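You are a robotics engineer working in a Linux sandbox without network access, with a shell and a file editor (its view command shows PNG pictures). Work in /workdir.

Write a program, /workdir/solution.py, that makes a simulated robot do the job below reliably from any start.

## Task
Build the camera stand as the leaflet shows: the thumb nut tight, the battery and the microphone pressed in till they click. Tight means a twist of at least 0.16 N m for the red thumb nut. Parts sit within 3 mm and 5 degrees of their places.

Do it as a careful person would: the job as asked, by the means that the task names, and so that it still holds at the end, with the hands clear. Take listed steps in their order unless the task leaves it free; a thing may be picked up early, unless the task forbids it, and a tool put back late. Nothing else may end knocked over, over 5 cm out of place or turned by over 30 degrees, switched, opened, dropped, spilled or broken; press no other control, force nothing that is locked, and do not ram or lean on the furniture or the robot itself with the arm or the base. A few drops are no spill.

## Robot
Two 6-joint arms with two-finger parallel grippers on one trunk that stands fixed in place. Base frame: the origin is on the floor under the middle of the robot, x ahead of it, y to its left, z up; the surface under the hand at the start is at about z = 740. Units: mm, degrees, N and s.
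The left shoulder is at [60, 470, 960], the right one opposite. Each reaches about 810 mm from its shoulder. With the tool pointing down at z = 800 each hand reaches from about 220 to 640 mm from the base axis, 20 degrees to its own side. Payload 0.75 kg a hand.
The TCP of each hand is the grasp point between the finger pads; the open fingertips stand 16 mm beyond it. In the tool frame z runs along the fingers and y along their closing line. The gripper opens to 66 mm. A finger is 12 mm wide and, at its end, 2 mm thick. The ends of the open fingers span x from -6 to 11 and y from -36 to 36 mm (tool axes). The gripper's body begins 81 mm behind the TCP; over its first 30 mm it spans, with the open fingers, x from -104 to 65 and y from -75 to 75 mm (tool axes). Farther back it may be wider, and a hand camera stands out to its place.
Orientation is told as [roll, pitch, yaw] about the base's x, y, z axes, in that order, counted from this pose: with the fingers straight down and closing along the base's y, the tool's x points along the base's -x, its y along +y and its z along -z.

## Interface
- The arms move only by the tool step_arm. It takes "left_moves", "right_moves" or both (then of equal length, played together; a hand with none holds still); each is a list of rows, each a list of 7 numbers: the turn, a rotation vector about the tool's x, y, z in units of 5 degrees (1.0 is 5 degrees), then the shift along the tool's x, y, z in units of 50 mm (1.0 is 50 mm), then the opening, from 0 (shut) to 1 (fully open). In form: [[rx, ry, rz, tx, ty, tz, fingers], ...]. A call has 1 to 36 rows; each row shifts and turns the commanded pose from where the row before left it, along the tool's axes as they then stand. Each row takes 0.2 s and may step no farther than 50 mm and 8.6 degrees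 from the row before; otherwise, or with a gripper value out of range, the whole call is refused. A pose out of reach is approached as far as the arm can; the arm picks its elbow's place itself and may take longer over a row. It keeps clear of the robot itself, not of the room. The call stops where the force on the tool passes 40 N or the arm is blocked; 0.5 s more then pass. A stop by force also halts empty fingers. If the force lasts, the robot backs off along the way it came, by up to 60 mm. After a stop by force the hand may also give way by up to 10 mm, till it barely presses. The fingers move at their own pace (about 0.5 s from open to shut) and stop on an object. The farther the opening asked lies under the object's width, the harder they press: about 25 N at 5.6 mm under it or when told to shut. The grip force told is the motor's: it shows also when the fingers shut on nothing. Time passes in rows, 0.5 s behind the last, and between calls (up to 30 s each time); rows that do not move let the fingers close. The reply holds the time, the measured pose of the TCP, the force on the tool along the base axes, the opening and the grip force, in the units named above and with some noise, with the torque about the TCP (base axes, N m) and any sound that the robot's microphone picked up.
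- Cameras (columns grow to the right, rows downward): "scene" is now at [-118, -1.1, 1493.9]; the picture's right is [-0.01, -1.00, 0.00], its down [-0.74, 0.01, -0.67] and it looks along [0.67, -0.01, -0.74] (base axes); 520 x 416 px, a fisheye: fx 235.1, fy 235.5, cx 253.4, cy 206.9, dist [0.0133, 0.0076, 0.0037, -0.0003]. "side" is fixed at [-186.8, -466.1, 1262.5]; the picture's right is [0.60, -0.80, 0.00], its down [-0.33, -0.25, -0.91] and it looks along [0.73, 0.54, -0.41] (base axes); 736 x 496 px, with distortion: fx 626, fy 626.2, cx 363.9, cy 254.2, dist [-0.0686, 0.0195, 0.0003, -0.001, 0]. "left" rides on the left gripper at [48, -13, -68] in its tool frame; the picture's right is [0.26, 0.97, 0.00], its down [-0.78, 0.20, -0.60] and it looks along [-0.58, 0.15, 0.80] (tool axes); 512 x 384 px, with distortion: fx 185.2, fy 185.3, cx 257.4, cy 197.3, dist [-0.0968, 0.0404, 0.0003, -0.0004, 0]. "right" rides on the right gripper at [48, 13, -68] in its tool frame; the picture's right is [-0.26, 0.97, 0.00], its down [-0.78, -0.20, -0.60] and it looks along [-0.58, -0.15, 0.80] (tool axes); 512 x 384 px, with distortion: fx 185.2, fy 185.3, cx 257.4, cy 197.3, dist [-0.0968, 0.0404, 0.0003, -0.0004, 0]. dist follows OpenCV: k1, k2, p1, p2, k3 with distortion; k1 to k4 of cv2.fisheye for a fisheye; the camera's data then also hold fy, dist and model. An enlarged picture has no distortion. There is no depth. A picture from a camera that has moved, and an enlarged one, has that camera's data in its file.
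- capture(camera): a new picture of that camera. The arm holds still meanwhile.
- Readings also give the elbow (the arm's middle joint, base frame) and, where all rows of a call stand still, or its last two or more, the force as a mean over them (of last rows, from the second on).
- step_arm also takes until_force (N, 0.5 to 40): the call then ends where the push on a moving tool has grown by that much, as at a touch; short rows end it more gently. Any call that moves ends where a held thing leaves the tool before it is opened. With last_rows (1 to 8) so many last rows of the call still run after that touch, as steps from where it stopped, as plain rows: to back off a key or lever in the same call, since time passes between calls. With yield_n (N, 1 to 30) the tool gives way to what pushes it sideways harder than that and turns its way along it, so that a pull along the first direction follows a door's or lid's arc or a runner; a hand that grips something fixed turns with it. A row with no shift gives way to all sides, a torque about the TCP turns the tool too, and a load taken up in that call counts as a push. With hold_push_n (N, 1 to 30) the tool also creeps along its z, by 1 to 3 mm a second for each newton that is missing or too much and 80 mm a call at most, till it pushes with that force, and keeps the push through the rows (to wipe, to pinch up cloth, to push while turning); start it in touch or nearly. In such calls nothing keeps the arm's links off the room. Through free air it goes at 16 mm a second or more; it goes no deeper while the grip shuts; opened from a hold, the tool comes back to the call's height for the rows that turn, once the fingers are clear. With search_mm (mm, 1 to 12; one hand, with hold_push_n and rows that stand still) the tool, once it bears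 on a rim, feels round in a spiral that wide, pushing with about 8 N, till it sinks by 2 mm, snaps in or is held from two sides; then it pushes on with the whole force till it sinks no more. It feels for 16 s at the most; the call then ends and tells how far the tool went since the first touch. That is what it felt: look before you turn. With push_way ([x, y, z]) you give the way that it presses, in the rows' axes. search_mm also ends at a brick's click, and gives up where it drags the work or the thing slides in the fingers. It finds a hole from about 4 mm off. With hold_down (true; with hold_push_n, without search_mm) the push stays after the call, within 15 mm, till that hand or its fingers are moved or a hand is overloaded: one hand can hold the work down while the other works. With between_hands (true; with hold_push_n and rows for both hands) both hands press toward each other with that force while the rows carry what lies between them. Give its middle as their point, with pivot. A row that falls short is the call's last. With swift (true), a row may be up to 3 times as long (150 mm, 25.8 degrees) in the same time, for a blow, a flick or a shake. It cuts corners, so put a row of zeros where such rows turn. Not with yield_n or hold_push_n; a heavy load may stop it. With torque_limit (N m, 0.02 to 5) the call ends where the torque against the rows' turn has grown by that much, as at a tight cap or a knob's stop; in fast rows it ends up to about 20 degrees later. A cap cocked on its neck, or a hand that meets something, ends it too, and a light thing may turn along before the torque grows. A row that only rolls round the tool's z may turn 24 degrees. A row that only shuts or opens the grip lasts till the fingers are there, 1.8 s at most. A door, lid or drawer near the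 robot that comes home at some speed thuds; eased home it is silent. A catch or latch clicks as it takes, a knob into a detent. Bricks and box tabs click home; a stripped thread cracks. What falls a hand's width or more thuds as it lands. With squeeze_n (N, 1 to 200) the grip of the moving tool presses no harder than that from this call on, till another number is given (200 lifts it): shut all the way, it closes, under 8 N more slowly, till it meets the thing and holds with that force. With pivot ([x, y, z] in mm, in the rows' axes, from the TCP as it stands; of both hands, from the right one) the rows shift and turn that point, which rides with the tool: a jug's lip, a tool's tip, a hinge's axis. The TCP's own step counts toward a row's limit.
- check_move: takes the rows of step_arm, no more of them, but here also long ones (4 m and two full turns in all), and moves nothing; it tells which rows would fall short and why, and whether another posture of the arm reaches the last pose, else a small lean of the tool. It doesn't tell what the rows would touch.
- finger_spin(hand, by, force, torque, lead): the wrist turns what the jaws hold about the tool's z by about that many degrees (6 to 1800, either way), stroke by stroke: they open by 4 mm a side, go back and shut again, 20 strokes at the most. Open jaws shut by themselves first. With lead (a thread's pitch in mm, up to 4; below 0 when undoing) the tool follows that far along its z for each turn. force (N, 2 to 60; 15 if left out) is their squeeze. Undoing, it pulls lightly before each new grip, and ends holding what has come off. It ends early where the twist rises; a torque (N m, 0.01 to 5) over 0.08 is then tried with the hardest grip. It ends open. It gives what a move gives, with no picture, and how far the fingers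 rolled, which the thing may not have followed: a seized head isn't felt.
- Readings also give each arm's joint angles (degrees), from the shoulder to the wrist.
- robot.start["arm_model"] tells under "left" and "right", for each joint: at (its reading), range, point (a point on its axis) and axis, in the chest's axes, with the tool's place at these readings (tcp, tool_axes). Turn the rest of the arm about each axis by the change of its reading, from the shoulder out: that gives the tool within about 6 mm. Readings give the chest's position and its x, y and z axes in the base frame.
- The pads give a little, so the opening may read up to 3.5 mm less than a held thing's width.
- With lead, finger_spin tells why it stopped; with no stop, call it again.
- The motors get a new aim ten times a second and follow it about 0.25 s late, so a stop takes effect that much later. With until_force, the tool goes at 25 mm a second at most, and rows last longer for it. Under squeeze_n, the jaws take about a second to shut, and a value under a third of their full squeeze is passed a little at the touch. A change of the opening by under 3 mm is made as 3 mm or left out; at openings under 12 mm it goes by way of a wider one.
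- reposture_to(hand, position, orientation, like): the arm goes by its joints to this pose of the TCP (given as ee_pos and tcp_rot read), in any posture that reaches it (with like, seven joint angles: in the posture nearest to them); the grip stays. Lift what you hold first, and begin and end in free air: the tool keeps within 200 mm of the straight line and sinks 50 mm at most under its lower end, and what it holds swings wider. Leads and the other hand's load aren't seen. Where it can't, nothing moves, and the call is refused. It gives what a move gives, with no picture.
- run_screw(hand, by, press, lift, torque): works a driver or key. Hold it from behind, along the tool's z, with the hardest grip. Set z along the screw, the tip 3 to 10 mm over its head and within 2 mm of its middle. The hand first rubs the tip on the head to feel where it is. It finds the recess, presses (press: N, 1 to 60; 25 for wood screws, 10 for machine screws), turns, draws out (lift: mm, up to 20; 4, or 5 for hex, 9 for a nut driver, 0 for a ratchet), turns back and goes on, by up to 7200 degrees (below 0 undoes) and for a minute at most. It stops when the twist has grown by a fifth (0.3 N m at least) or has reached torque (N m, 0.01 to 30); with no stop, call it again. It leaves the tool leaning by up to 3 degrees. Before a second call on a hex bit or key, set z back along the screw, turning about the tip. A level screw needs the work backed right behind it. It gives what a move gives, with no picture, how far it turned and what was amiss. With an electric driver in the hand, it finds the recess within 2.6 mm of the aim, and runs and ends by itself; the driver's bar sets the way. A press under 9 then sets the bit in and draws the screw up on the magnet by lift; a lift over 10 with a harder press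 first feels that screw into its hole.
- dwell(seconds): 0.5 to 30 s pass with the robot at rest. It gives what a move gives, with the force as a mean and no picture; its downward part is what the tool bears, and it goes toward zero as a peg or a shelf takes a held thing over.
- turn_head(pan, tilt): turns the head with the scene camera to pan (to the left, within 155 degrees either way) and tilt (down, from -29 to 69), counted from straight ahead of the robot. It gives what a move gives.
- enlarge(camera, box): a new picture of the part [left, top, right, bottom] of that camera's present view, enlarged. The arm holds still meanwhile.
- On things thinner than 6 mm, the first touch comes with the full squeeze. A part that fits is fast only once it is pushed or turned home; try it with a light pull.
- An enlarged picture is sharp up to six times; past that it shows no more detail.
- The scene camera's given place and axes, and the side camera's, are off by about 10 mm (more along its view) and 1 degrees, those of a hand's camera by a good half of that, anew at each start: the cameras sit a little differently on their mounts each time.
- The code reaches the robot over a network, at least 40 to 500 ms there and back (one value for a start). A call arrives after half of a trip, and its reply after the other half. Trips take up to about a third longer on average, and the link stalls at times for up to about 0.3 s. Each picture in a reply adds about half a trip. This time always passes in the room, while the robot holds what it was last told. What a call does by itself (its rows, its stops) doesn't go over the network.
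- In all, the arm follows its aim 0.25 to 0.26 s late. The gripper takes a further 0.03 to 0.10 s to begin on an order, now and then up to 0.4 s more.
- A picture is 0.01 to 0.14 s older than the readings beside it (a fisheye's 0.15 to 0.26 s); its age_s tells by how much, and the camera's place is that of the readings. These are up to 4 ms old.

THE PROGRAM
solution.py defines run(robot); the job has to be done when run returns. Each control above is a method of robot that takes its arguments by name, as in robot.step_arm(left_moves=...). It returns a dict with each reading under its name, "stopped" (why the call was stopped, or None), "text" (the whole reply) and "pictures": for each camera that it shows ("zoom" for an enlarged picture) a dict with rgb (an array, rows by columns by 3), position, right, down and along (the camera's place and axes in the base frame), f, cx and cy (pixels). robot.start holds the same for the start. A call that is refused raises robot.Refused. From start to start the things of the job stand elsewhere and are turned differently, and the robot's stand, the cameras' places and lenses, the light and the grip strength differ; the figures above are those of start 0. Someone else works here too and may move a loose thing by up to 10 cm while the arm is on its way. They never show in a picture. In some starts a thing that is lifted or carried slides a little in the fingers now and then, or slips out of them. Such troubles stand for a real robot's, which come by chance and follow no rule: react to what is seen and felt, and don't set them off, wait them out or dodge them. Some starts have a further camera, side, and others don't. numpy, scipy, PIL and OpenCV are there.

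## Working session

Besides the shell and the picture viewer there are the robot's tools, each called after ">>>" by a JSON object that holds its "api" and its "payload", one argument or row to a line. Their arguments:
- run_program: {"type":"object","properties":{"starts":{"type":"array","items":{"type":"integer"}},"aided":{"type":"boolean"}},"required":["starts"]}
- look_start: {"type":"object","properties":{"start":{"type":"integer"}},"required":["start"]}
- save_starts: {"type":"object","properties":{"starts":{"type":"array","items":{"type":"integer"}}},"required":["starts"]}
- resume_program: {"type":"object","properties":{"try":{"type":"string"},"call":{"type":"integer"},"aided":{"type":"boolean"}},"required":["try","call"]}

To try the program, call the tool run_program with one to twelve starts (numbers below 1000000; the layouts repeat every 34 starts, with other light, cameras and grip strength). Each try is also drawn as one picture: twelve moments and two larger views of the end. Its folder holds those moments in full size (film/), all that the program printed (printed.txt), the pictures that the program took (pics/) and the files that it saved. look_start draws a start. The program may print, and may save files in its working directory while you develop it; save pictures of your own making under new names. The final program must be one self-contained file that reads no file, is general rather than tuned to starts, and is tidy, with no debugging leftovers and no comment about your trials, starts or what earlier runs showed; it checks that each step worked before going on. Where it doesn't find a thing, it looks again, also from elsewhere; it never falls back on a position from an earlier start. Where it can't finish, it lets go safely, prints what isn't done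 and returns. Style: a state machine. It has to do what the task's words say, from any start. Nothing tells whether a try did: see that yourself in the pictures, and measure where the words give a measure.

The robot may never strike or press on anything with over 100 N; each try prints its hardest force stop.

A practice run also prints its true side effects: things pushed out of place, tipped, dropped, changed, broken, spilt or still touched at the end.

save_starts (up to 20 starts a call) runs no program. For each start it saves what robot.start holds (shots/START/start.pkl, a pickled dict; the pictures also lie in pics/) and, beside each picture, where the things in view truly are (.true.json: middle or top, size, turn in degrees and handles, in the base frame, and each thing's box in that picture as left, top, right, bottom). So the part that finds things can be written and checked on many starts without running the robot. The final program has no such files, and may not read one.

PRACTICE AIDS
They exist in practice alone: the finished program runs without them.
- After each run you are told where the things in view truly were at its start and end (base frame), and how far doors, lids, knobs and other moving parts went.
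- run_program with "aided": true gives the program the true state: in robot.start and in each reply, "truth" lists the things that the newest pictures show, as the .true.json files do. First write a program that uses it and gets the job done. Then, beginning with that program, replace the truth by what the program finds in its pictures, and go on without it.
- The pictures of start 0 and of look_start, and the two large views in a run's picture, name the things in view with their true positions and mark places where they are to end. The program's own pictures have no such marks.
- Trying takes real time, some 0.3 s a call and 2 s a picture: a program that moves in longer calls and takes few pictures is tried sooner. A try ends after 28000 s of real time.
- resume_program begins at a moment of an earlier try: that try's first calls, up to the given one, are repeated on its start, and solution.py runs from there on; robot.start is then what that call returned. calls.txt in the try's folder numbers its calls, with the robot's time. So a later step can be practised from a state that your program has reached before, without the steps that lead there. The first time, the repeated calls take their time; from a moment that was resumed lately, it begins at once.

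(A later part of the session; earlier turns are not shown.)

```bash
cd /workdir && ls && wc -l src/*.py && cat build.sh && cat tools/debug.py tools/debug_cfg.py
```

```text
build.sh
exp
pics
runs
shots
solution.py
src
start0
tools
   15 src/00_head.py
  119 src/10_geom.py
  123 src/20_mesh.py
  160 src/30_parts.py
  326 src/40_vision.py
  157 src/50_find.py
  324 src/60_arm.py
  293 src/70_plan.py
  450 src/80_job.py
 1967 total
#!/bin/bash
# usage: build.sh -> final;   build.sh dev [STOP_AT] [MAX_TRIES] [state.pkl to resume from] [extra.py] -> with the development wrapper
cd /workdir
cat src/*.py > solution.py
if [ "$1" = dev ]; then
cat $5 /dev/null >> solution.py
cat >> solution.py <<X
STOP_AT = "$2"; MAX_TRIES = ${3:-99}; RESUME = "$( [ -n "$4" ] && base64 -w0 $4)"
$(cat tools/debug_cfg.py)
X
cat tools/debug.py >> solution.py
fi
python3 -c "exec(open('solution.py').read())" && rm -f log.txt && wc -l solution.py


# ================= development wrapper (not part of the final program)
import time, pickle, traceback, os, builtins
np.set_printoptions(precision=2, suppress=True, linewidth=200)
_L = open('log.txt', 'w'); _J = {}; _N = [0]; _T0 = time.time()
def LOG(*a):
    j = _J.get('j'); t = _J.get('t', 0)
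    builtins.print('%6.1f %4.0f' % (t, time.time() - _T0), *a, file=_L, flush=True)
def print(*a):
    LOG('PRINT', *a); builtins.print(*a)
def _overlay(v, bodies):
    im = (255 * (v.rgb / 255.) ** 0.7).astype(np.uint8)
    e = cv2.morphologyEx(v.hidden, cv2.MORPH_GRADIENT, np.ones((2, 2), np.uint8)); im[e > 0] = (0, 255, 255)
    for b in bodies:
        o = Outline(v, b, bodies, np.zeros(3), 5000)
        for u in o.uv: im[int(round(u[1])), int(round(u[0]))] = (255, 0, 255) if b.fitted else (255, 255, 0)
    return im
def _sheet(views, bodies, tag):
    ims = [_overlay(v, bodies) for v in views]; H = max(i.shape[0] for i in ims)
    im = np.hstack([np.pad(i, ((0, H - i.shape[0]), (0, 0), (0, 0))) for i in ims])
    _N[0] += 1; os.makedirs('o', exist_ok=True); cv2.imwrite('o/%03d_%s.jpg' % (_N[0], tag), im[..., ::-1], [1, 92]); return _N[0]
def _name(b):
    for p in _J['j'].kit.values():
        if p.mesh is b.mesh: return p.name[:4]
    return 'brd' if b is BOARD else '?'
def _pose(T): return '%s t%.1f y%.0f' % (T[:3, 3].round(1), angle_between(T[:3, 2], UP), np.degrees(np.arctan2(T[1, 0], T[0, 0])))
_solve = Fit.solve
def solve(self, *s):
    r = _solve(self, *s)
    if 'hand' in self.slots:
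        n = _sheet(self.views, self.bodies, 'fit')
        LOG('  fit#%d' % n, ' '.join('%s%s' % (k, self.x[v].round(1)) for k, v in self.slots.items() if np.abs(self.x[v]).max() > .15),
            ' '.join('%s %.2f/%.0f' % (_name(b), *self.matched(b)) for b in self.bodies if self.matched(b)[1]))
    return r
Fit.solve = solve
_weigh = weigh; _IN = [0]
def weigh(part, pose, views, others, *a, **k):
    r = _weigh(part, pose, views, others, *a, **k)
    if not _IN[0]:
        n = _sheet(views, [Body(part.mesh, r[1])] + others, 'weigh') if views[0].nodes == ('hand',) else 0
        LOG('  weigh#%d' % n, part.name, '%.2f' % r[0], _pose(r[1]), 'moved %.1f %.1f' % gap(pose, part.nearest_twin(r[1], pose)))
    return r
_find = find
def find(part, views, others, *a, **k):
    _IN[0] = 1; r = _find(part, views, others, *a, **k); _IN[0] = 0
    LOG('  find', part.name, '%.2f' % r[0], None if r[1] is None else _pose(r[1])); return r
_call = Rig.call
def call(self, control, **k):
    r = _call(self, control, **k)
    extra = [l for l in r['text'].split('\n') if not l.startswith(('left', 'right', 'time_s', 'chest', 'head'))]
    if extra or r['stopped']: LOG('    !', control, r['stopped'], extra)
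    _J['n'] = _J.get('n', 0) + 1; _J['t'] = r['time_s']
    return r
Rig.call = call
_settle = Arm.settle
def settle(self, goal, point=PINCH, slack=1.0):
    n = _J.get('n', 0); e0 = self.error(goal, point); _settle(self, goal, point, slack)
    if slack < 2 or _J['n'] - n > 4: LOG('  settle', self.name[0], 'from', e0.round(1), 'to', self.error(goal, point).round(1), 'calls', _J['n'] - n)
Arm.settle = settle
def _trace(name):
    f = getattr(Job, name)
    def g(self, *a, **k):
        arm = self.move.arm; c = arm.command; rows = []
        target = a[0] if a and np.shape(a[0]) == (4, 4) else self.move.target
        def command(*b, **kk):
            c(*b, **kk)
            if self.grip is not None:
                D = inv(target) @ arm.pose @ self.grip; rows.append((target[:3, :3] @ D[:3, 3], target[:3, :3] @ log_rot(D[:3, :3]), arm.force, arm.torque, arm.width))
        arm.command = command
        try: return f(self, *a, **k)
        finally:
            del arm.command
            if rows:
                LOG('    ' + name, 'z', ' '.join('%.1f' % r[0][2] for r in rows), '| Fz', ' '.join('%.0f' % r[2][2] for r in rows[-9:]))
                r = rows[-1]; LOG('      end', r[0].round(1), r[1].round(1), 'F', r[2], 'M', r[3], 'w', r[4])
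    setattr(Job, name, g)
for _n in TRACE: _trace(_n)
_look = Job.look_at_held
def look_at_held(self, *a, **k):
    r = _look(self, *a, **k); p = self.part; held = self.move.arm.pose @ self.grip
    LOG('  held: off', twist_between(r, held, r[:3, 3]).round(1), 'target moved', twist_between(self.move.target, r, r[:3, 3]).round(1), 'grip', twist_between(inv(self.move.grasp), self.grip, PINCH).round(1), 'w', self.move.arm.width); return r
Job.look_at_held = look_at_held
class _Stop(Exception): pass
def _save(j, name):
    if name in ('plan', 'fit', 'screw', 'press', 'search'):
        os.makedirs('s', exist_ok=True)
        st = dict(state=name, part=j.part.name, kit={n: (p.pose, p.seated) for n, p in j.kit.items()}, grip=j.grip, base=j.rig.base, scene={k: v for k, v in j.rig.scene.items() if k != 'rgb'},
                  move=j.move and (j.arms.index(j.move.arm), j.move.grasp, j.move.width, j.move.target, j.move.final), lens={n: {**p, 'rgb': p['rgb'][:, :, :0]} for n, p in j.rig.lens.items()},
                  arms=[{k: v for k, v in a.__dict__.items() if k not in ('rig', 'linkage', 'calibration', 'command')} for a in j.arms], cal=[(a.calibration.base, a.calibration.errors, a.calibration.doubt) for a in j.arms])
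        pickle.dump(st, open('s/%04d_%s_%s.pkl' % (_J['all'], name, j.part.name[:4]), 'wb'))
class _Count:
    def __init__(self, robot): self.r = robot; _J['all'] = 0
    def __getattr__(self, n):
        v = getattr(self.r, n)
        if n in ('start', 'Refused'): return v
        def g(*a, **k): _J['all'] += 1; return v(*a, **k)
        return g
def _resume(robot):
    import base64
    st = pickle.loads(base64.b64decode(RESUME))
    robot.r.start = dict(robot.r.start); robot.r.start['pictures'] = st['lens']
    j = _J['j'] = Job(robot); j.rig.base, j.rig.scene, j.grip, j.part = st['base'], st['scene'], st['grip'], j.kit[st['part']]
    for n, (pose, seated) in st['kit'].items(): j.kit[n].pose, j.kit[n].seated = pose, seated
    for a, d, c in zip(j.arms, st['arms'], st['cal']): a.__dict__.update(d); a.calibration.base, a.calibration.errors, a.calibration.doubt = c
    if st['move']: j.move = Move(j.arms[st['move'][0]], *st['move'][1:])
    j.start = getattr(j, st['state']); return j
def _state(name):
    f = getattr(Job, name)
    def g(self):
        if name == 'plan' and (STOP_AT == self.part.name or self.tries[self.part.name] > MAX_TRIES): raise _Stop()
        _save(self, name); LOG('==', name, self.part.name if self.part else '', 'call', _J.get('n')); r = f(self)
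        if name == 'plan' and self.move:
            m = self.move; A, B = self.part.pose @ m.grasp, m.target @ m.grasp
            LOG('  move', m.arm.name, 'w', m.width, 'final' if m.final else 'RELAY ' + _pose(m.target), 'tilts %.0f %.0f' % (angle_between(A[:3, 2], -UP), angle_between(B[:3, 2], -UP)), m.arm.joints(A).round(), m.arm.joints(B).round())
        if name == 'calibrate':
            for a in self.arms: LOG('  mount', twist_between(np.eye(4), a.mount_error, a.camera[:3, 3]), 'errors', a.calibration.errors.round(1))
        return r
    setattr(Job, name, g)
for _n in STATES: _state(_n)
_tv = Job.table_views
def table_views(self, *a):
    v = _tv(self, *a); _J['views'] = v[0]; return v
Job.table_views = table_views
_sv = Job.survey
def survey(self):
    r = _sv(self); LOG('  survey#%d' % _sheet(_J['views'], list(self.bodies().values()), 'survey')); return r
Job.survey = survey
def run(robot):
    robot = _Count(robot); j = _J['j'] = _resume(robot) if RESUME else Job(robot)
    try: j.run()
    except _Stop: pass
    except Exception: LOG(traceback.format_exc()); builtins.print(traceback.format_exc()[-700:])
    LOG('END', {p.name: _pose(p.pose) for p in j.kit.values() if p.pose is not None}, 'base', inv(j.rig.base)[:3, 3])
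    builtins.print('seated', [p.name[:4] for p in j.kit.values() if p.seated], 'tries', list(j.tries.values()), 'real %.0f' % (time.time() - _T0))
TRACE = ('lower', 'wiggle', 'press')
STATES = ('start', 'calibrate', 'survey', 'search', 'plan', 'reach', 'grasp', 'carry', 'lay', 'fit', 'sink', 'press', 'screw', 'release', 'recover')
```

```bash
cd /workdir && cat src/00_head.py src/10_geom.py src/20_mesh.py src/30_parts.py
```

```text
"""Builds the camera stand of the leaflet with two arms.

The parts are known as simple meshes. They are found and followed by fitting those meshes to the
pictures; the fixed board is the reference that calibrates the cameras and the soft arms. A state
machine takes each part through look, pick, (re-lay), fit and check, in the leaflet's order.
Units: mm, degrees, N. Poses are 4 x 4 matrices.
"""
import copy
import functools
import itertools

import cv2
import numpy as np
from scipy.spatial.transform import Rotation

# ---------------------------------------------------------------- geometry

UP = np.array([0.0, 0.0, 1.0])


def unit(v):
    v = np.asarray(v, float)
    return v / np.maximum(np.linalg.norm(v, axis=-1, keepdims=True), 1e-12)


def skew(v):
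    return np.array([[0, -v[2], v[1]], [v[2], 0, -v[0]], [-v[1], v[0], 0.0]])


def exp_rot(w):
    """Rotation matrix of a rotation vector in degrees."""
    angle = np.radians(np.linalg.norm(w))
    K = skew(unit(w))
    return np.eye(3) + np.sin(angle) * K + (1 - np.cos(angle)) * K @ K


def log_rot(R):
    return Rotation.from_matrix(R).as_rotvec(degrees=True)


def axis_rot(axis, degrees):
    """Rotations about x, y or z (axis 0, 1, 2); degrees may be an array."""
    a = np.radians(np.asarray(degrees, float))
    i, j = (axis + 1) % 3, (axis + 2) % 3
    R = np.zeros(a.shape + (3, 3))
    R[..., axis, axis] = 1
    R[..., i, i] = R[..., j, j] = np.cos(a)
    R[..., j, i] = np.sin(a)
    R[..., i, j] = -np.sin(a)
    return R


def rot_x(a):
    return axis_rot(0, a)


def rot_y(a):
    return axis_rot(1, a)


def rot_z(a):
    return axis_rot(2, a)


def rot_between(a, b):
    """The shortest rotation that takes direction a to direction b."""
    axis = np.cross(unit(a), unit(b))
    if np.linalg.norm(axis) < 1e-9:
        axis = np.cross(unit(a), np.eye(3)[1 if abs(unit(a)[1]) < 0.9 else 0])
    return exp_rot(unit(axis) * angle_between(a, b))


def angle_between(a, b):
    return float(np.degrees(np.arccos(np.clip(unit(a) @ unit(b), -1, 1))))


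def frame(R=np.eye(3), p=(0, 0, 0)):
    R, p = np.asarray(R, float), np.asarray(p, float)
    T = np.zeros(np.broadcast_shapes(R.shape[:-2], p.shape[:-1]) + (4, 4))
    T[..., :3, :3], T[..., :3, 3], T[..., 3, 3] = R, p, 1
    return T


def shift(x=0.0, y=0.0, z=0.0):
    return frame(p=(x, y, z))


def inv(T):
    R = np.swapaxes(T[..., :3, :3], -1, -2)
    return frame(R, -(R @ T[..., :3, 3:])[..., 0])


def apply(T, points):
    return np.asarray(points, float) @ T[:3, :3].T + T[:3, 3]


def twist(x, centre):
    """The motion that shifts by x[:3] and turns by x[3:] about centre."""
    R = exp_rot(x[3:])
    return frame(R, centre + x[:3] - R @ centre)


def twist_between(A, B, centre):
    """The twist about centre that takes pose A to pose B."""
    D = B @ inv(A)
    return np.r_[apply(D, centre) - centre, log_rot(D[:3, :3])]


def gap(A, B):
    """Distance and angle between two poses."""
    x = twist_between(A, B, A[:3, 3])
    return float(np.linalg.norm(x[:3])), float(np.linalg.norm(x[3:]))


def blend(A, B, t):
    return twist(t * twist_between(A, B, A[:3, 3]), A[:3, 3]) @ A


def spread(mm, degrees):
    """Covariance of a twist with these standard deviations."""
    return np.diag(np.r_[np.broadcast_to(mm, 3), np.broadcast_to(degrees, 3)].astype(float) ** 2)


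def carried(covariance, T, centre):
    """A covariance given in the axes of frame T and about its origin, as one about centre in the world."""
    R = T[:3, :3]
    A = np.block([[R, np.radians(skew(T[:3, 3] - centre)) @ R], [np.zeros((3, 3)), R]])
    return A @ covariance @ A.T


def cube(middle, half):
    return middle + np.array(list(itertools.product((-1, 1), repeat=3))) * half


# ---------------------------------------------------------------- meshes

def rect(half_x, half_y, z, x=0.0, y=0.0):
    return np.array([[x + i * half_x, y + j * half_y, z] for i, j in ((1, 1), (-1, 1), (-1, -1), (1, -1))], float)


def octagon(half_x, half_y, cut, z):
    """A rectangle with its corners cut off."""
    quarter = np.array([[half_x, half_y - cut, z], [half_x - cut, half_y, z]], float)
    half = np.r_[quarter, quarter[::-1] * [-1, 1, 1]]
    return np.r_[half, half * [-1, -1, 1]]


def circle(radius, z, x=0.0, y=0.0, n=32):
    a = np.arange(n) * 2 * np.pi / n
    return np.c_[x + radius * np.cos(a), y + radius * np.sin(a), np.full(n, float(z))]


class Mesh:
    """Quads with a colour each, and the edges between them."""

    def __init__(self):
        self.quads, self.normals, self.colours = np.zeros((0, 4, 3)), np.zeros((0, 3)), np.zeros(0, int)
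        self.ends, self.sides, self.sharp = np.zeros((0, 2, 3)), np.zeros((0, 2), int), np.zeros(0, bool)

    def loft(self, colour, *rings, hollow=False, edges=True):
        """Adds a solid through these outlines: up its outside, and down the inside if it is hollow."""
        rings = list(rings)
        if hollow:
            rings.append(rings[0])
        else:
            rings = [rings[0] * 0 + rings[0].mean(0)] + rings + [rings[-1] * 0 + rings[-1].mean(0)]
        R = np.array(rings)
        S = np.roll(R, -1, 1)
        quads = np.stack([R[:-1], S[:-1], S[1:], R[1:]], 2)
        normals = unit(np.cross(quads[:, :, 2] - quads[:, :, 0], quads[:, :, 3] - quads[:, :, 1]))
        index = len(self.quads) + np.arange(quads[..., 0, 0].size).reshape(quads.shape[:2])
        self.quads = np.concatenate([self.quads, quads.reshape(-1, 4, 3)])
        self.normals = np.concatenate([self.normals, normals.reshape(-1, 3)])
        self.colours = np.r_[self.colours, np.full(index.size, colour)]
        if edges:
            ends = np.concatenate([quads[:, :, [0, 1]], quads[:, :, [0, 3]]]).reshape(-1, 2, 3)
            beside = np.concatenate([np.roll(index, 1, 0), np.roll(index, 1, 1)])
            sides = np.c_[np.tile(index.ravel(), 2), beside.ravel()]
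            bend = np.sum(self.normals[sides[:, 0]] * self.normals[sides[:, 1]], 1)
            keep = (np.linalg.norm(ends[:, 1] - ends[:, 0], axis=1) > 1e-6) & (bend < 0.99999)
            self.ends = np.concatenate([self.ends, ends[keep]])
            self.sides = np.concatenate([self.sides, sides[keep]])
            self.sharp = np.r_[self.sharp, bend[keep] < 0.94]
        return self

    def box(self, colour, x0, x1, y0, y1, z0, z1, **options):
        half, middle = (abs(x1 - x0) / 2, abs(y1 - y0) / 2), ((x0 + x1) / 2, (y0 + y1) / 2)
        return self.loft(colour, rect(*half, z0, *middle), rect(*half, z1, *middle), **options)

    def lathe(self, colour, *profile, x=0.0, y=0.0, n=32, **options):
        return self.loft(colour, *[circle(r, z, x, y, n) for r, z in profile], **options)

    def stack(self, colour, *profile, x=0.0, y=0.0, **options):
        return self.loft(colour, *[rect(a, b, z, x, y) for a, b, z in profile], **options)

    def block(self, colour, half_x, half_y, z0, z1, bevel):
        """Adds a box with all its edges bevelled."""
        end, side = (half_x - bevel, half_y - bevel, 0.01), (half_x, half_y, bevel)
        return self.loft(colour, octagon(*end, z0), octagon(*side, z0 + bevel), octagon(*side, z1 - bevel),
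                         octagon(*end, z1))

    def decal(self, colour, outline):
        """Adds a flat print; its outline is an edge wherever it faces the camera."""
        first = len(self.quads)
        following = np.roll(outline, -1, 0)
        middle = outline * 0 + outline.mean(0)
        self.quads = np.concatenate([self.quads, np.stack([outline, following, middle, middle], 1)])
        self.normals = np.concatenate([self.normals, unit(np.cross(outline - middle, following - middle))])
        self.colours = np.r_[self.colours, np.full(len(outline), colour)]
        self.ends = np.concatenate([self.ends, np.stack([outline, following], 1)])
        self.sides = np.concatenate([self.sides, np.repeat(first + np.arange(len(outline)), 2).reshape(-1, 2)])
        self.sharp = np.r_[self.sharp, np.ones(len(outline), bool)]
        return self

    def surface(self, spacing):
        """Points spread over the surface, and the quad that each lies on."""
        q = self.quads
        area = np.linalg.norm(np.cross(q[:, 2] - q[:, 0], q[:, 3] - q[:, 1]), axis=1) / 2
        count = int(area.sum() / spacing ** 2) + 1
        k = np.arange(count) + 0.5
        which = np.searchsorted(np.cumsum(area), k * area.sum() / count)
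        q = q[which]
        w0, w1 = np.linalg.norm(q[:, 1] - q[:, 0], axis=1), np.linalg.norm(q[:, 2] - q[:, 3], axis=1)
        u, t = (k * 0.7548777 % 1)[:, None], k * 0.5698403 % 1
        v = (t * (w0 + w1) / (w0 + np.sqrt(w0 ** 2 + t * (w1 ** 2 - w0 ** 2)) + 1e-9))[:, None]
        return (q[:, 0] * (1 - u) + q[:, 1] * u) * (1 - v) + (q[:, 3] * (1 - u) + q[:, 2] * u) * v, which


def cast(rays, solids):
    """Depth (in ray lengths) at which rays from the origin first meet the (mesh, pose) pairs,
    with the number of that pair and of its quad."""
    rays = np.asarray(rays, np.float32)
    depth = np.full(len(rays), np.inf, np.float32)
    owner, face = np.full(len(rays), -1), np.zeros(len(rays), int)
    for number, (mesh, T) in enumerate(solids):
        quads, normals = apply(T, mesh.quads), mesh.normals @ T[:3, :3].T
        offset = np.sum(quads[:, 0] * normals, 1)
        front = np.flatnonzero(offset < -1e-6)
        if not len(front):
            continue
        middle = (quads.max((0, 1)) + quads.min((0, 1))) / 2
        radius = np.linalg.norm(quads - middle, axis=2).max()
        near = np.flatnonzero(np.linalg.norm(np.cross(unit(rays), middle), axis=1) < radius)
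        quads = quads[front]
        walls = np.cross(np.roll(quads, -1, 1), quads).astype(np.float32)
        inside = np.ones((len(near), len(front)), bool)
        for k in range(4):
            inside &= rays[near] @ walls[:, k].T >= -1e-4
        i, j = np.nonzero(inside)
        i, j = near[i], front[j]
        d = offset[j] / np.minimum(np.sum(rays[i] * normals[j], 1), -1e-9)
        order = np.argsort(-d)
        order = order[d[order] < depth[i[order]]]
        depth[i[order]], owner[i[order]], face[i[order]] = d[order], number, j[order]
    return depth, owner, face


# ---------------------------------------------------------------- the kit
# The world frame is the board's: its origin lies on the table under the board's middle, x points
# away from the robot and y to its left.

WOOD, GREEN, BLACK, WHITE, RED, ORANGE, BLUE, STEEL, GLASS, NAVY = range(10)
MAT, FOOT = 9.0, 19.0
SOCKET, TRAY, GRID = (-5.0, 44.8), (-5.0, 106.9), (-5.0, -63.6)
COLUMN_HOLDER = (75.0, 362.0)
CRADLE, PIN = 110.2, -62.1
# Flat tops of the board and of what is fixed on it: x, y, half sizes, height.
TERRACES = [(0, 0, 150, 395, MAT), (-5, 2.5, 68, 127.5, FOOT), (*SOCKET, 19, 19, 53), (*TRAY, 32, 17, 29),
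            (-79.6, -206.3, 18, 24, 24.5), (85.3, -345.7, 14, 14, 27), (*COLUMN_HOLDER, 20, 20, 39)]


def ground(points, margin=0.0, terraces=TERRACES):
    """Height of the table or the board under these points."""
    height = np.zeros(np.shape(points)[:-1])
    for x, y, half_x, half_y, top in terraces:
        over = (np.abs(points[..., 0] - x) < half_x + margin) & (np.abs(points[..., 1] - y) < half_y + margin)
        height[over] = top
    return height


def floor(points):
    """The same without the small things that stand on the board."""
    return ground(points, terraces=TERRACES[:2])


def board_mesh():
    mesh = Mesh().box(WOOD, -150, 150, -395, 395, 0, 7.2).decal(GREEN, rect(144, 389.2, MAT - 0.3))
    mesh.stack(BLACK, (68, 127.5, MAT), (68, 127.5, FOOT - 1), (67, 126.5, FOOT), x=-5, y=2.5)
    mesh.decal(WHITE, rect(55.7, 55.7, FOOT + 0.1, *GRID)).decal(RED, circle(6.5, FOOT + 0.2, *GRID, n=16))
    mesh.stack(BLACK, (18.9, 18.9, FOOT), (18.9, 18.9, 53), (11.7, 11.7, 53), (10.3, 10.3, 51.6), (10.3, 10.3, FOOT),
               x=SOCKET[0], y=SOCKET[1], hollow=True)
    mesh.stack(BLACK, (32.1, 16.9, FOOT), (32.1, 16.9, 28.8), (29.6, 14.6, 28.8), (28.3, 13.3, 27.5),
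               (28.3, 13.3, FOOT), x=TRAY[0], y=TRAY[1], hollow=True)
    for x, y, half_x, half_y, top in TERRACES[4:]:
        mesh.stack(WOOD, (half_x, half_y, MAT), (half_x, half_y, top), x=x, y=y)
    return mesh.decal(WOOD, circle(13.9, TERRACES[4][4] + 0.1, *TERRACES[4][:2]))


def column_mesh():
    mesh = Mesh().stack(STEEL, (10, 10, 0), (10, 10, 140))
    mesh.stack(STEEL, (7.05, 7.05, 140), (7.05, 7.05, 160.4), (5.5, 5.5, 162))
    return mesh.lathe(STEEL, (4, 162), (4, 173), (3, 174), n=16)


def arm_mesh():
    mesh = Mesh().box(BLACK, -77.8, -14.9, -10.8, 10.8, 0, 7.2).box(BLACK, 14.9, CRADLE - 33.9, -10.8, 10.8, 0, 7.2)
    mesh.stack(BLACK, (14.9, 14.9, 0), (14.9, 14.9, 22), (7.3, 7.3, 22), (7.3, 7.3, 0), hollow=True)
    mesh.lathe(STEEL, (4.05, 7.2), (4.05, 33.2), (2.7, 37), x=PIN, n=16)
    mesh.stack(BLACK, (33.9, 24.9, 0), (33.9, 24.9, 17.2), (32, 23, 17.2), (30.5, 21.5, 15.7), (30.5, 21.5, 0),
               x=CRADLE, hollow=True)
    a = np.radians(np.arange(0, 360, 15))
    hole = np.c_[np.cos(a), np.sin(a), 0 * a]
    rim = hole / np.maximum(np.abs(hole[:, :1]) / 30.5, np.abs(hole[:, 1:2]) / 21.5) + [CRADLE, 0, 0]
    hole = 14.8 * hole + [CRADLE, 0, 0]
    mesh.loft(BLACK, rim, rim + 6.9 * UP, hole + 6.9 * UP, hole, hollow=True, edges=False)
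    mesh.lathe(BLACK, (14.81, 0), (14.81, 6.9), (14.8, 6.9), (14.8, 0), x=CRADLE, n=24, hollow=True)
    for turn, inner in ((0, 33.9), (90, 24.9), (180, None), (270, 24.9)):
        T = frame(rot_z(turn), (CRADLE, 0, 0))
        if inner:
            mesh.loft(BLACK, *[apply(T, rect((69 - inner) / 2, 5.8, z, (69 + inner) / 2)) for z in (0, 7)])
        mesh.loft(BLACK, *[apply(T, rect(half, 5.8, z, 69 - half)) for half, z in ((2.2, 7), (2.2, 13.8), (1, 16))])
    return mesh


def camera_mesh():
    mesh = Mesh().block(BLUE, 30, 21, 13, 43, 1.5).lathe(BLACK, (10.5, 0), (12, 1.5), (12, 13))
    mesh.decal(GLASS, rect(10, 14.9, 43.1, 17.1)).decal(GLASS, rect(10, 14.9, 43.1, -17.1))
    return mesh.decal(STEEL, circle(4.1, 43.1, n=16)).decal(BLACK, circle(2.4, 43.2, n=16))


def microphone_mesh():
    mesh = Mesh().lathe(WOOD, (0.8, 0), (1.7, 1.5), (1.7, 14), n=12).lathe(STEEL, (8, 14), (8, 34), n=24)
    return mesh.lathe(BLACK, (8.7, 34), (12, 37.3), (12, 54), (8.3, 60), n=24)


def tube_mesh(colour, *profile, n=32):
    return Mesh().lathe(colour, *profile, hollow=True, n=n)


class Part:
    """A part of the kit, and what is known of it at present.

    anchor: the middle of its main patch of colour. order: how many turns about its z leave it the same.
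    ups: its directions that can point up when it lies about; the steady ones come first.
    pinches: (point, closing axis, width) for the fingertips. seat: its pose on the part named base.
    travel: how far it moves from the first touch to its seat. fastening: what is done to it there.
    """

    def __init__(self, name, mesh, colour, anchor, order, ups, steady, pinches, base, seat, travel, fastening=None):
        self.name, self.mesh, self.colour, self.anchor = name, mesh, colour, np.array(anchor, float)
        self.order, self.ups, self.steady, self.pinches = order, unit(ups), steady, pinches
        self.base, self.seat, self.travel, self.fastening = base, seat, travel, fastening
        self.corners = np.unique(mesh.quads.reshape(-1, 3).round(2), axis=0)
        self.skin = mesh.surface(3.0)[0]
        self.dabs, faces = mesh.surface(3.0 * np.sqrt(len(self.skin) / 150))
        self.dab_colours = mesh.colours[faces]
        self.radius = np.linalg.norm(self.corners - self.anchor, axis=1).max()
        self.twins = frame(rot_z(np.arange(order) * 360 / order))
        self.rise = max(45.0, travel + 25)
        self.entry = 1.5 if fastening == "thread" else 4.0
        self.sway = 2.0 if name == "ring light" else 0.6
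        self.pose = None
        self.seated = False

    @property
    def round(self):
        return self.order > 4

    def middle(self, pose=None):
        return apply(self.pose if pose is None else pose, self.anchor)

    def lying(self, up, yaw, x, y):
        """Its pose when it lies with its anchor over x, y."""
        R = rot_z(yaw) @ rot_between(up, UP)
        height = floor(np.array([x, y])) - ((self.corners - self.anchor) @ R[2]).min()
        return frame(R, (x, y, height)) @ shift(*-self.anchor)

    def yaws(self, up, step):
        """The turns about the vertical that give different looks."""
        if up[2] > 0.999:
            return [0.0] if self.round else np.arange(0, 360 / self.order, step)
        return np.arange(0, 360, step)

    def nearest_twin(self, pose, like):
        """Of the poses that look the same as pose, the one nearest to like."""
        M = pose[:3, :3].T @ like[:3, :3]
        turn = np.degrees(np.arctan2(M[1, 0] - M[0, 1], M[0, 0] + M[1, 1]))
        if not self.round:
            turn = np.round(turn * self.order / 360) * 360 / self.order
        return pose @ frame(rot_z(turn))


def make_kit():
    """The parts in the leaflet's order."""
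    X, Y, Z = np.eye(3)
    return [
        Part("battery", Mesh().block(ORANGE, 28, 13, 0, 26, 1.3), ORANGE, (0, 0, 13), 2, [Z, Y, X, -Z], 2,
             [((0, 0, 21), Y, 26), ((0, 0, 21), X, 56), ((0, 0, 13), X, 56), ((0, 0, 13), Z, 26)],
             None, shift(*TRAY, FOOT), 10, "click"),
        Part("column", column_mesh(), STEEL, (0, 0, 80), 4, [Z, X], 2,
             [((0, 0, 85), Y, 20), ((0, 0, 120), Y, 20)], None, shift(*SOCKET, FOOT), 34),
        Part("arm", arm_mesh(), BLACK, (CRADLE, 0, 9), 1, [Z], 1,
             [((0, 0, 13), Y, 30), ((0, 0, 18), X, 30)], "column", frame(rot_z(-90), (0, 0, 140)), 22),
        Part("thumb nut", tube_mesh(RED, (15, 0), (15, 14.5), (4.4, 14.5), (4.4, 0)), RED, (0, 0, 7), 24, [Z, X], 1,
             [((0, 0, 11), Y, 30)], "column", shift(0, 0, 162), 12, "thread"),
        Part("counterweight", tube_mesh(STEEL, (19, 0), (19, 24), (5.5, 24), (4.3, 22.8), (4.3, 0)), STEEL,
             (0, 0, 12), 24, [Z, X], 1, [((0, 0, 14), Y, 38)], "arm", shift(PIN, 0, 7.2), 30),
        Part("ring light", tube_mesh(STEEL, (64, 0), (64, 17), (63, 18), (46.6, 18), (45.6, 17), (45.6, 0), n=64),
             STEEL, (0, 0, 14), 36, [Z], 1, [((0, 54.8, 13), Y, 18.4)], "arm", shift(CRADLE, 0, 7), 9),
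        Part("camera", camera_mesh(), BLUE, (0, 0, 28), 2, [Z, Y, X, -Z, (0, 0.81, 0.59), (0.58, 0, 0.81)], 3,
             [((0, 0, 34), Y, 42), ((0, 0, 34), X, 60), ((0, 0, 28), X, 60)],
             "arm", shift(CRADLE, 0, -6.1), 10.3),
        Part("microphone", microphone_mesh(), BLACK, (0, 0, 46), 24, [X, (0.95, 0, -0.3), (0.75, 0, 0.66), Z], 1,
             [((0, 0, 44), Y, 24)], "camera", shift(0, 0, 29), 14, "click"),
    ]
```

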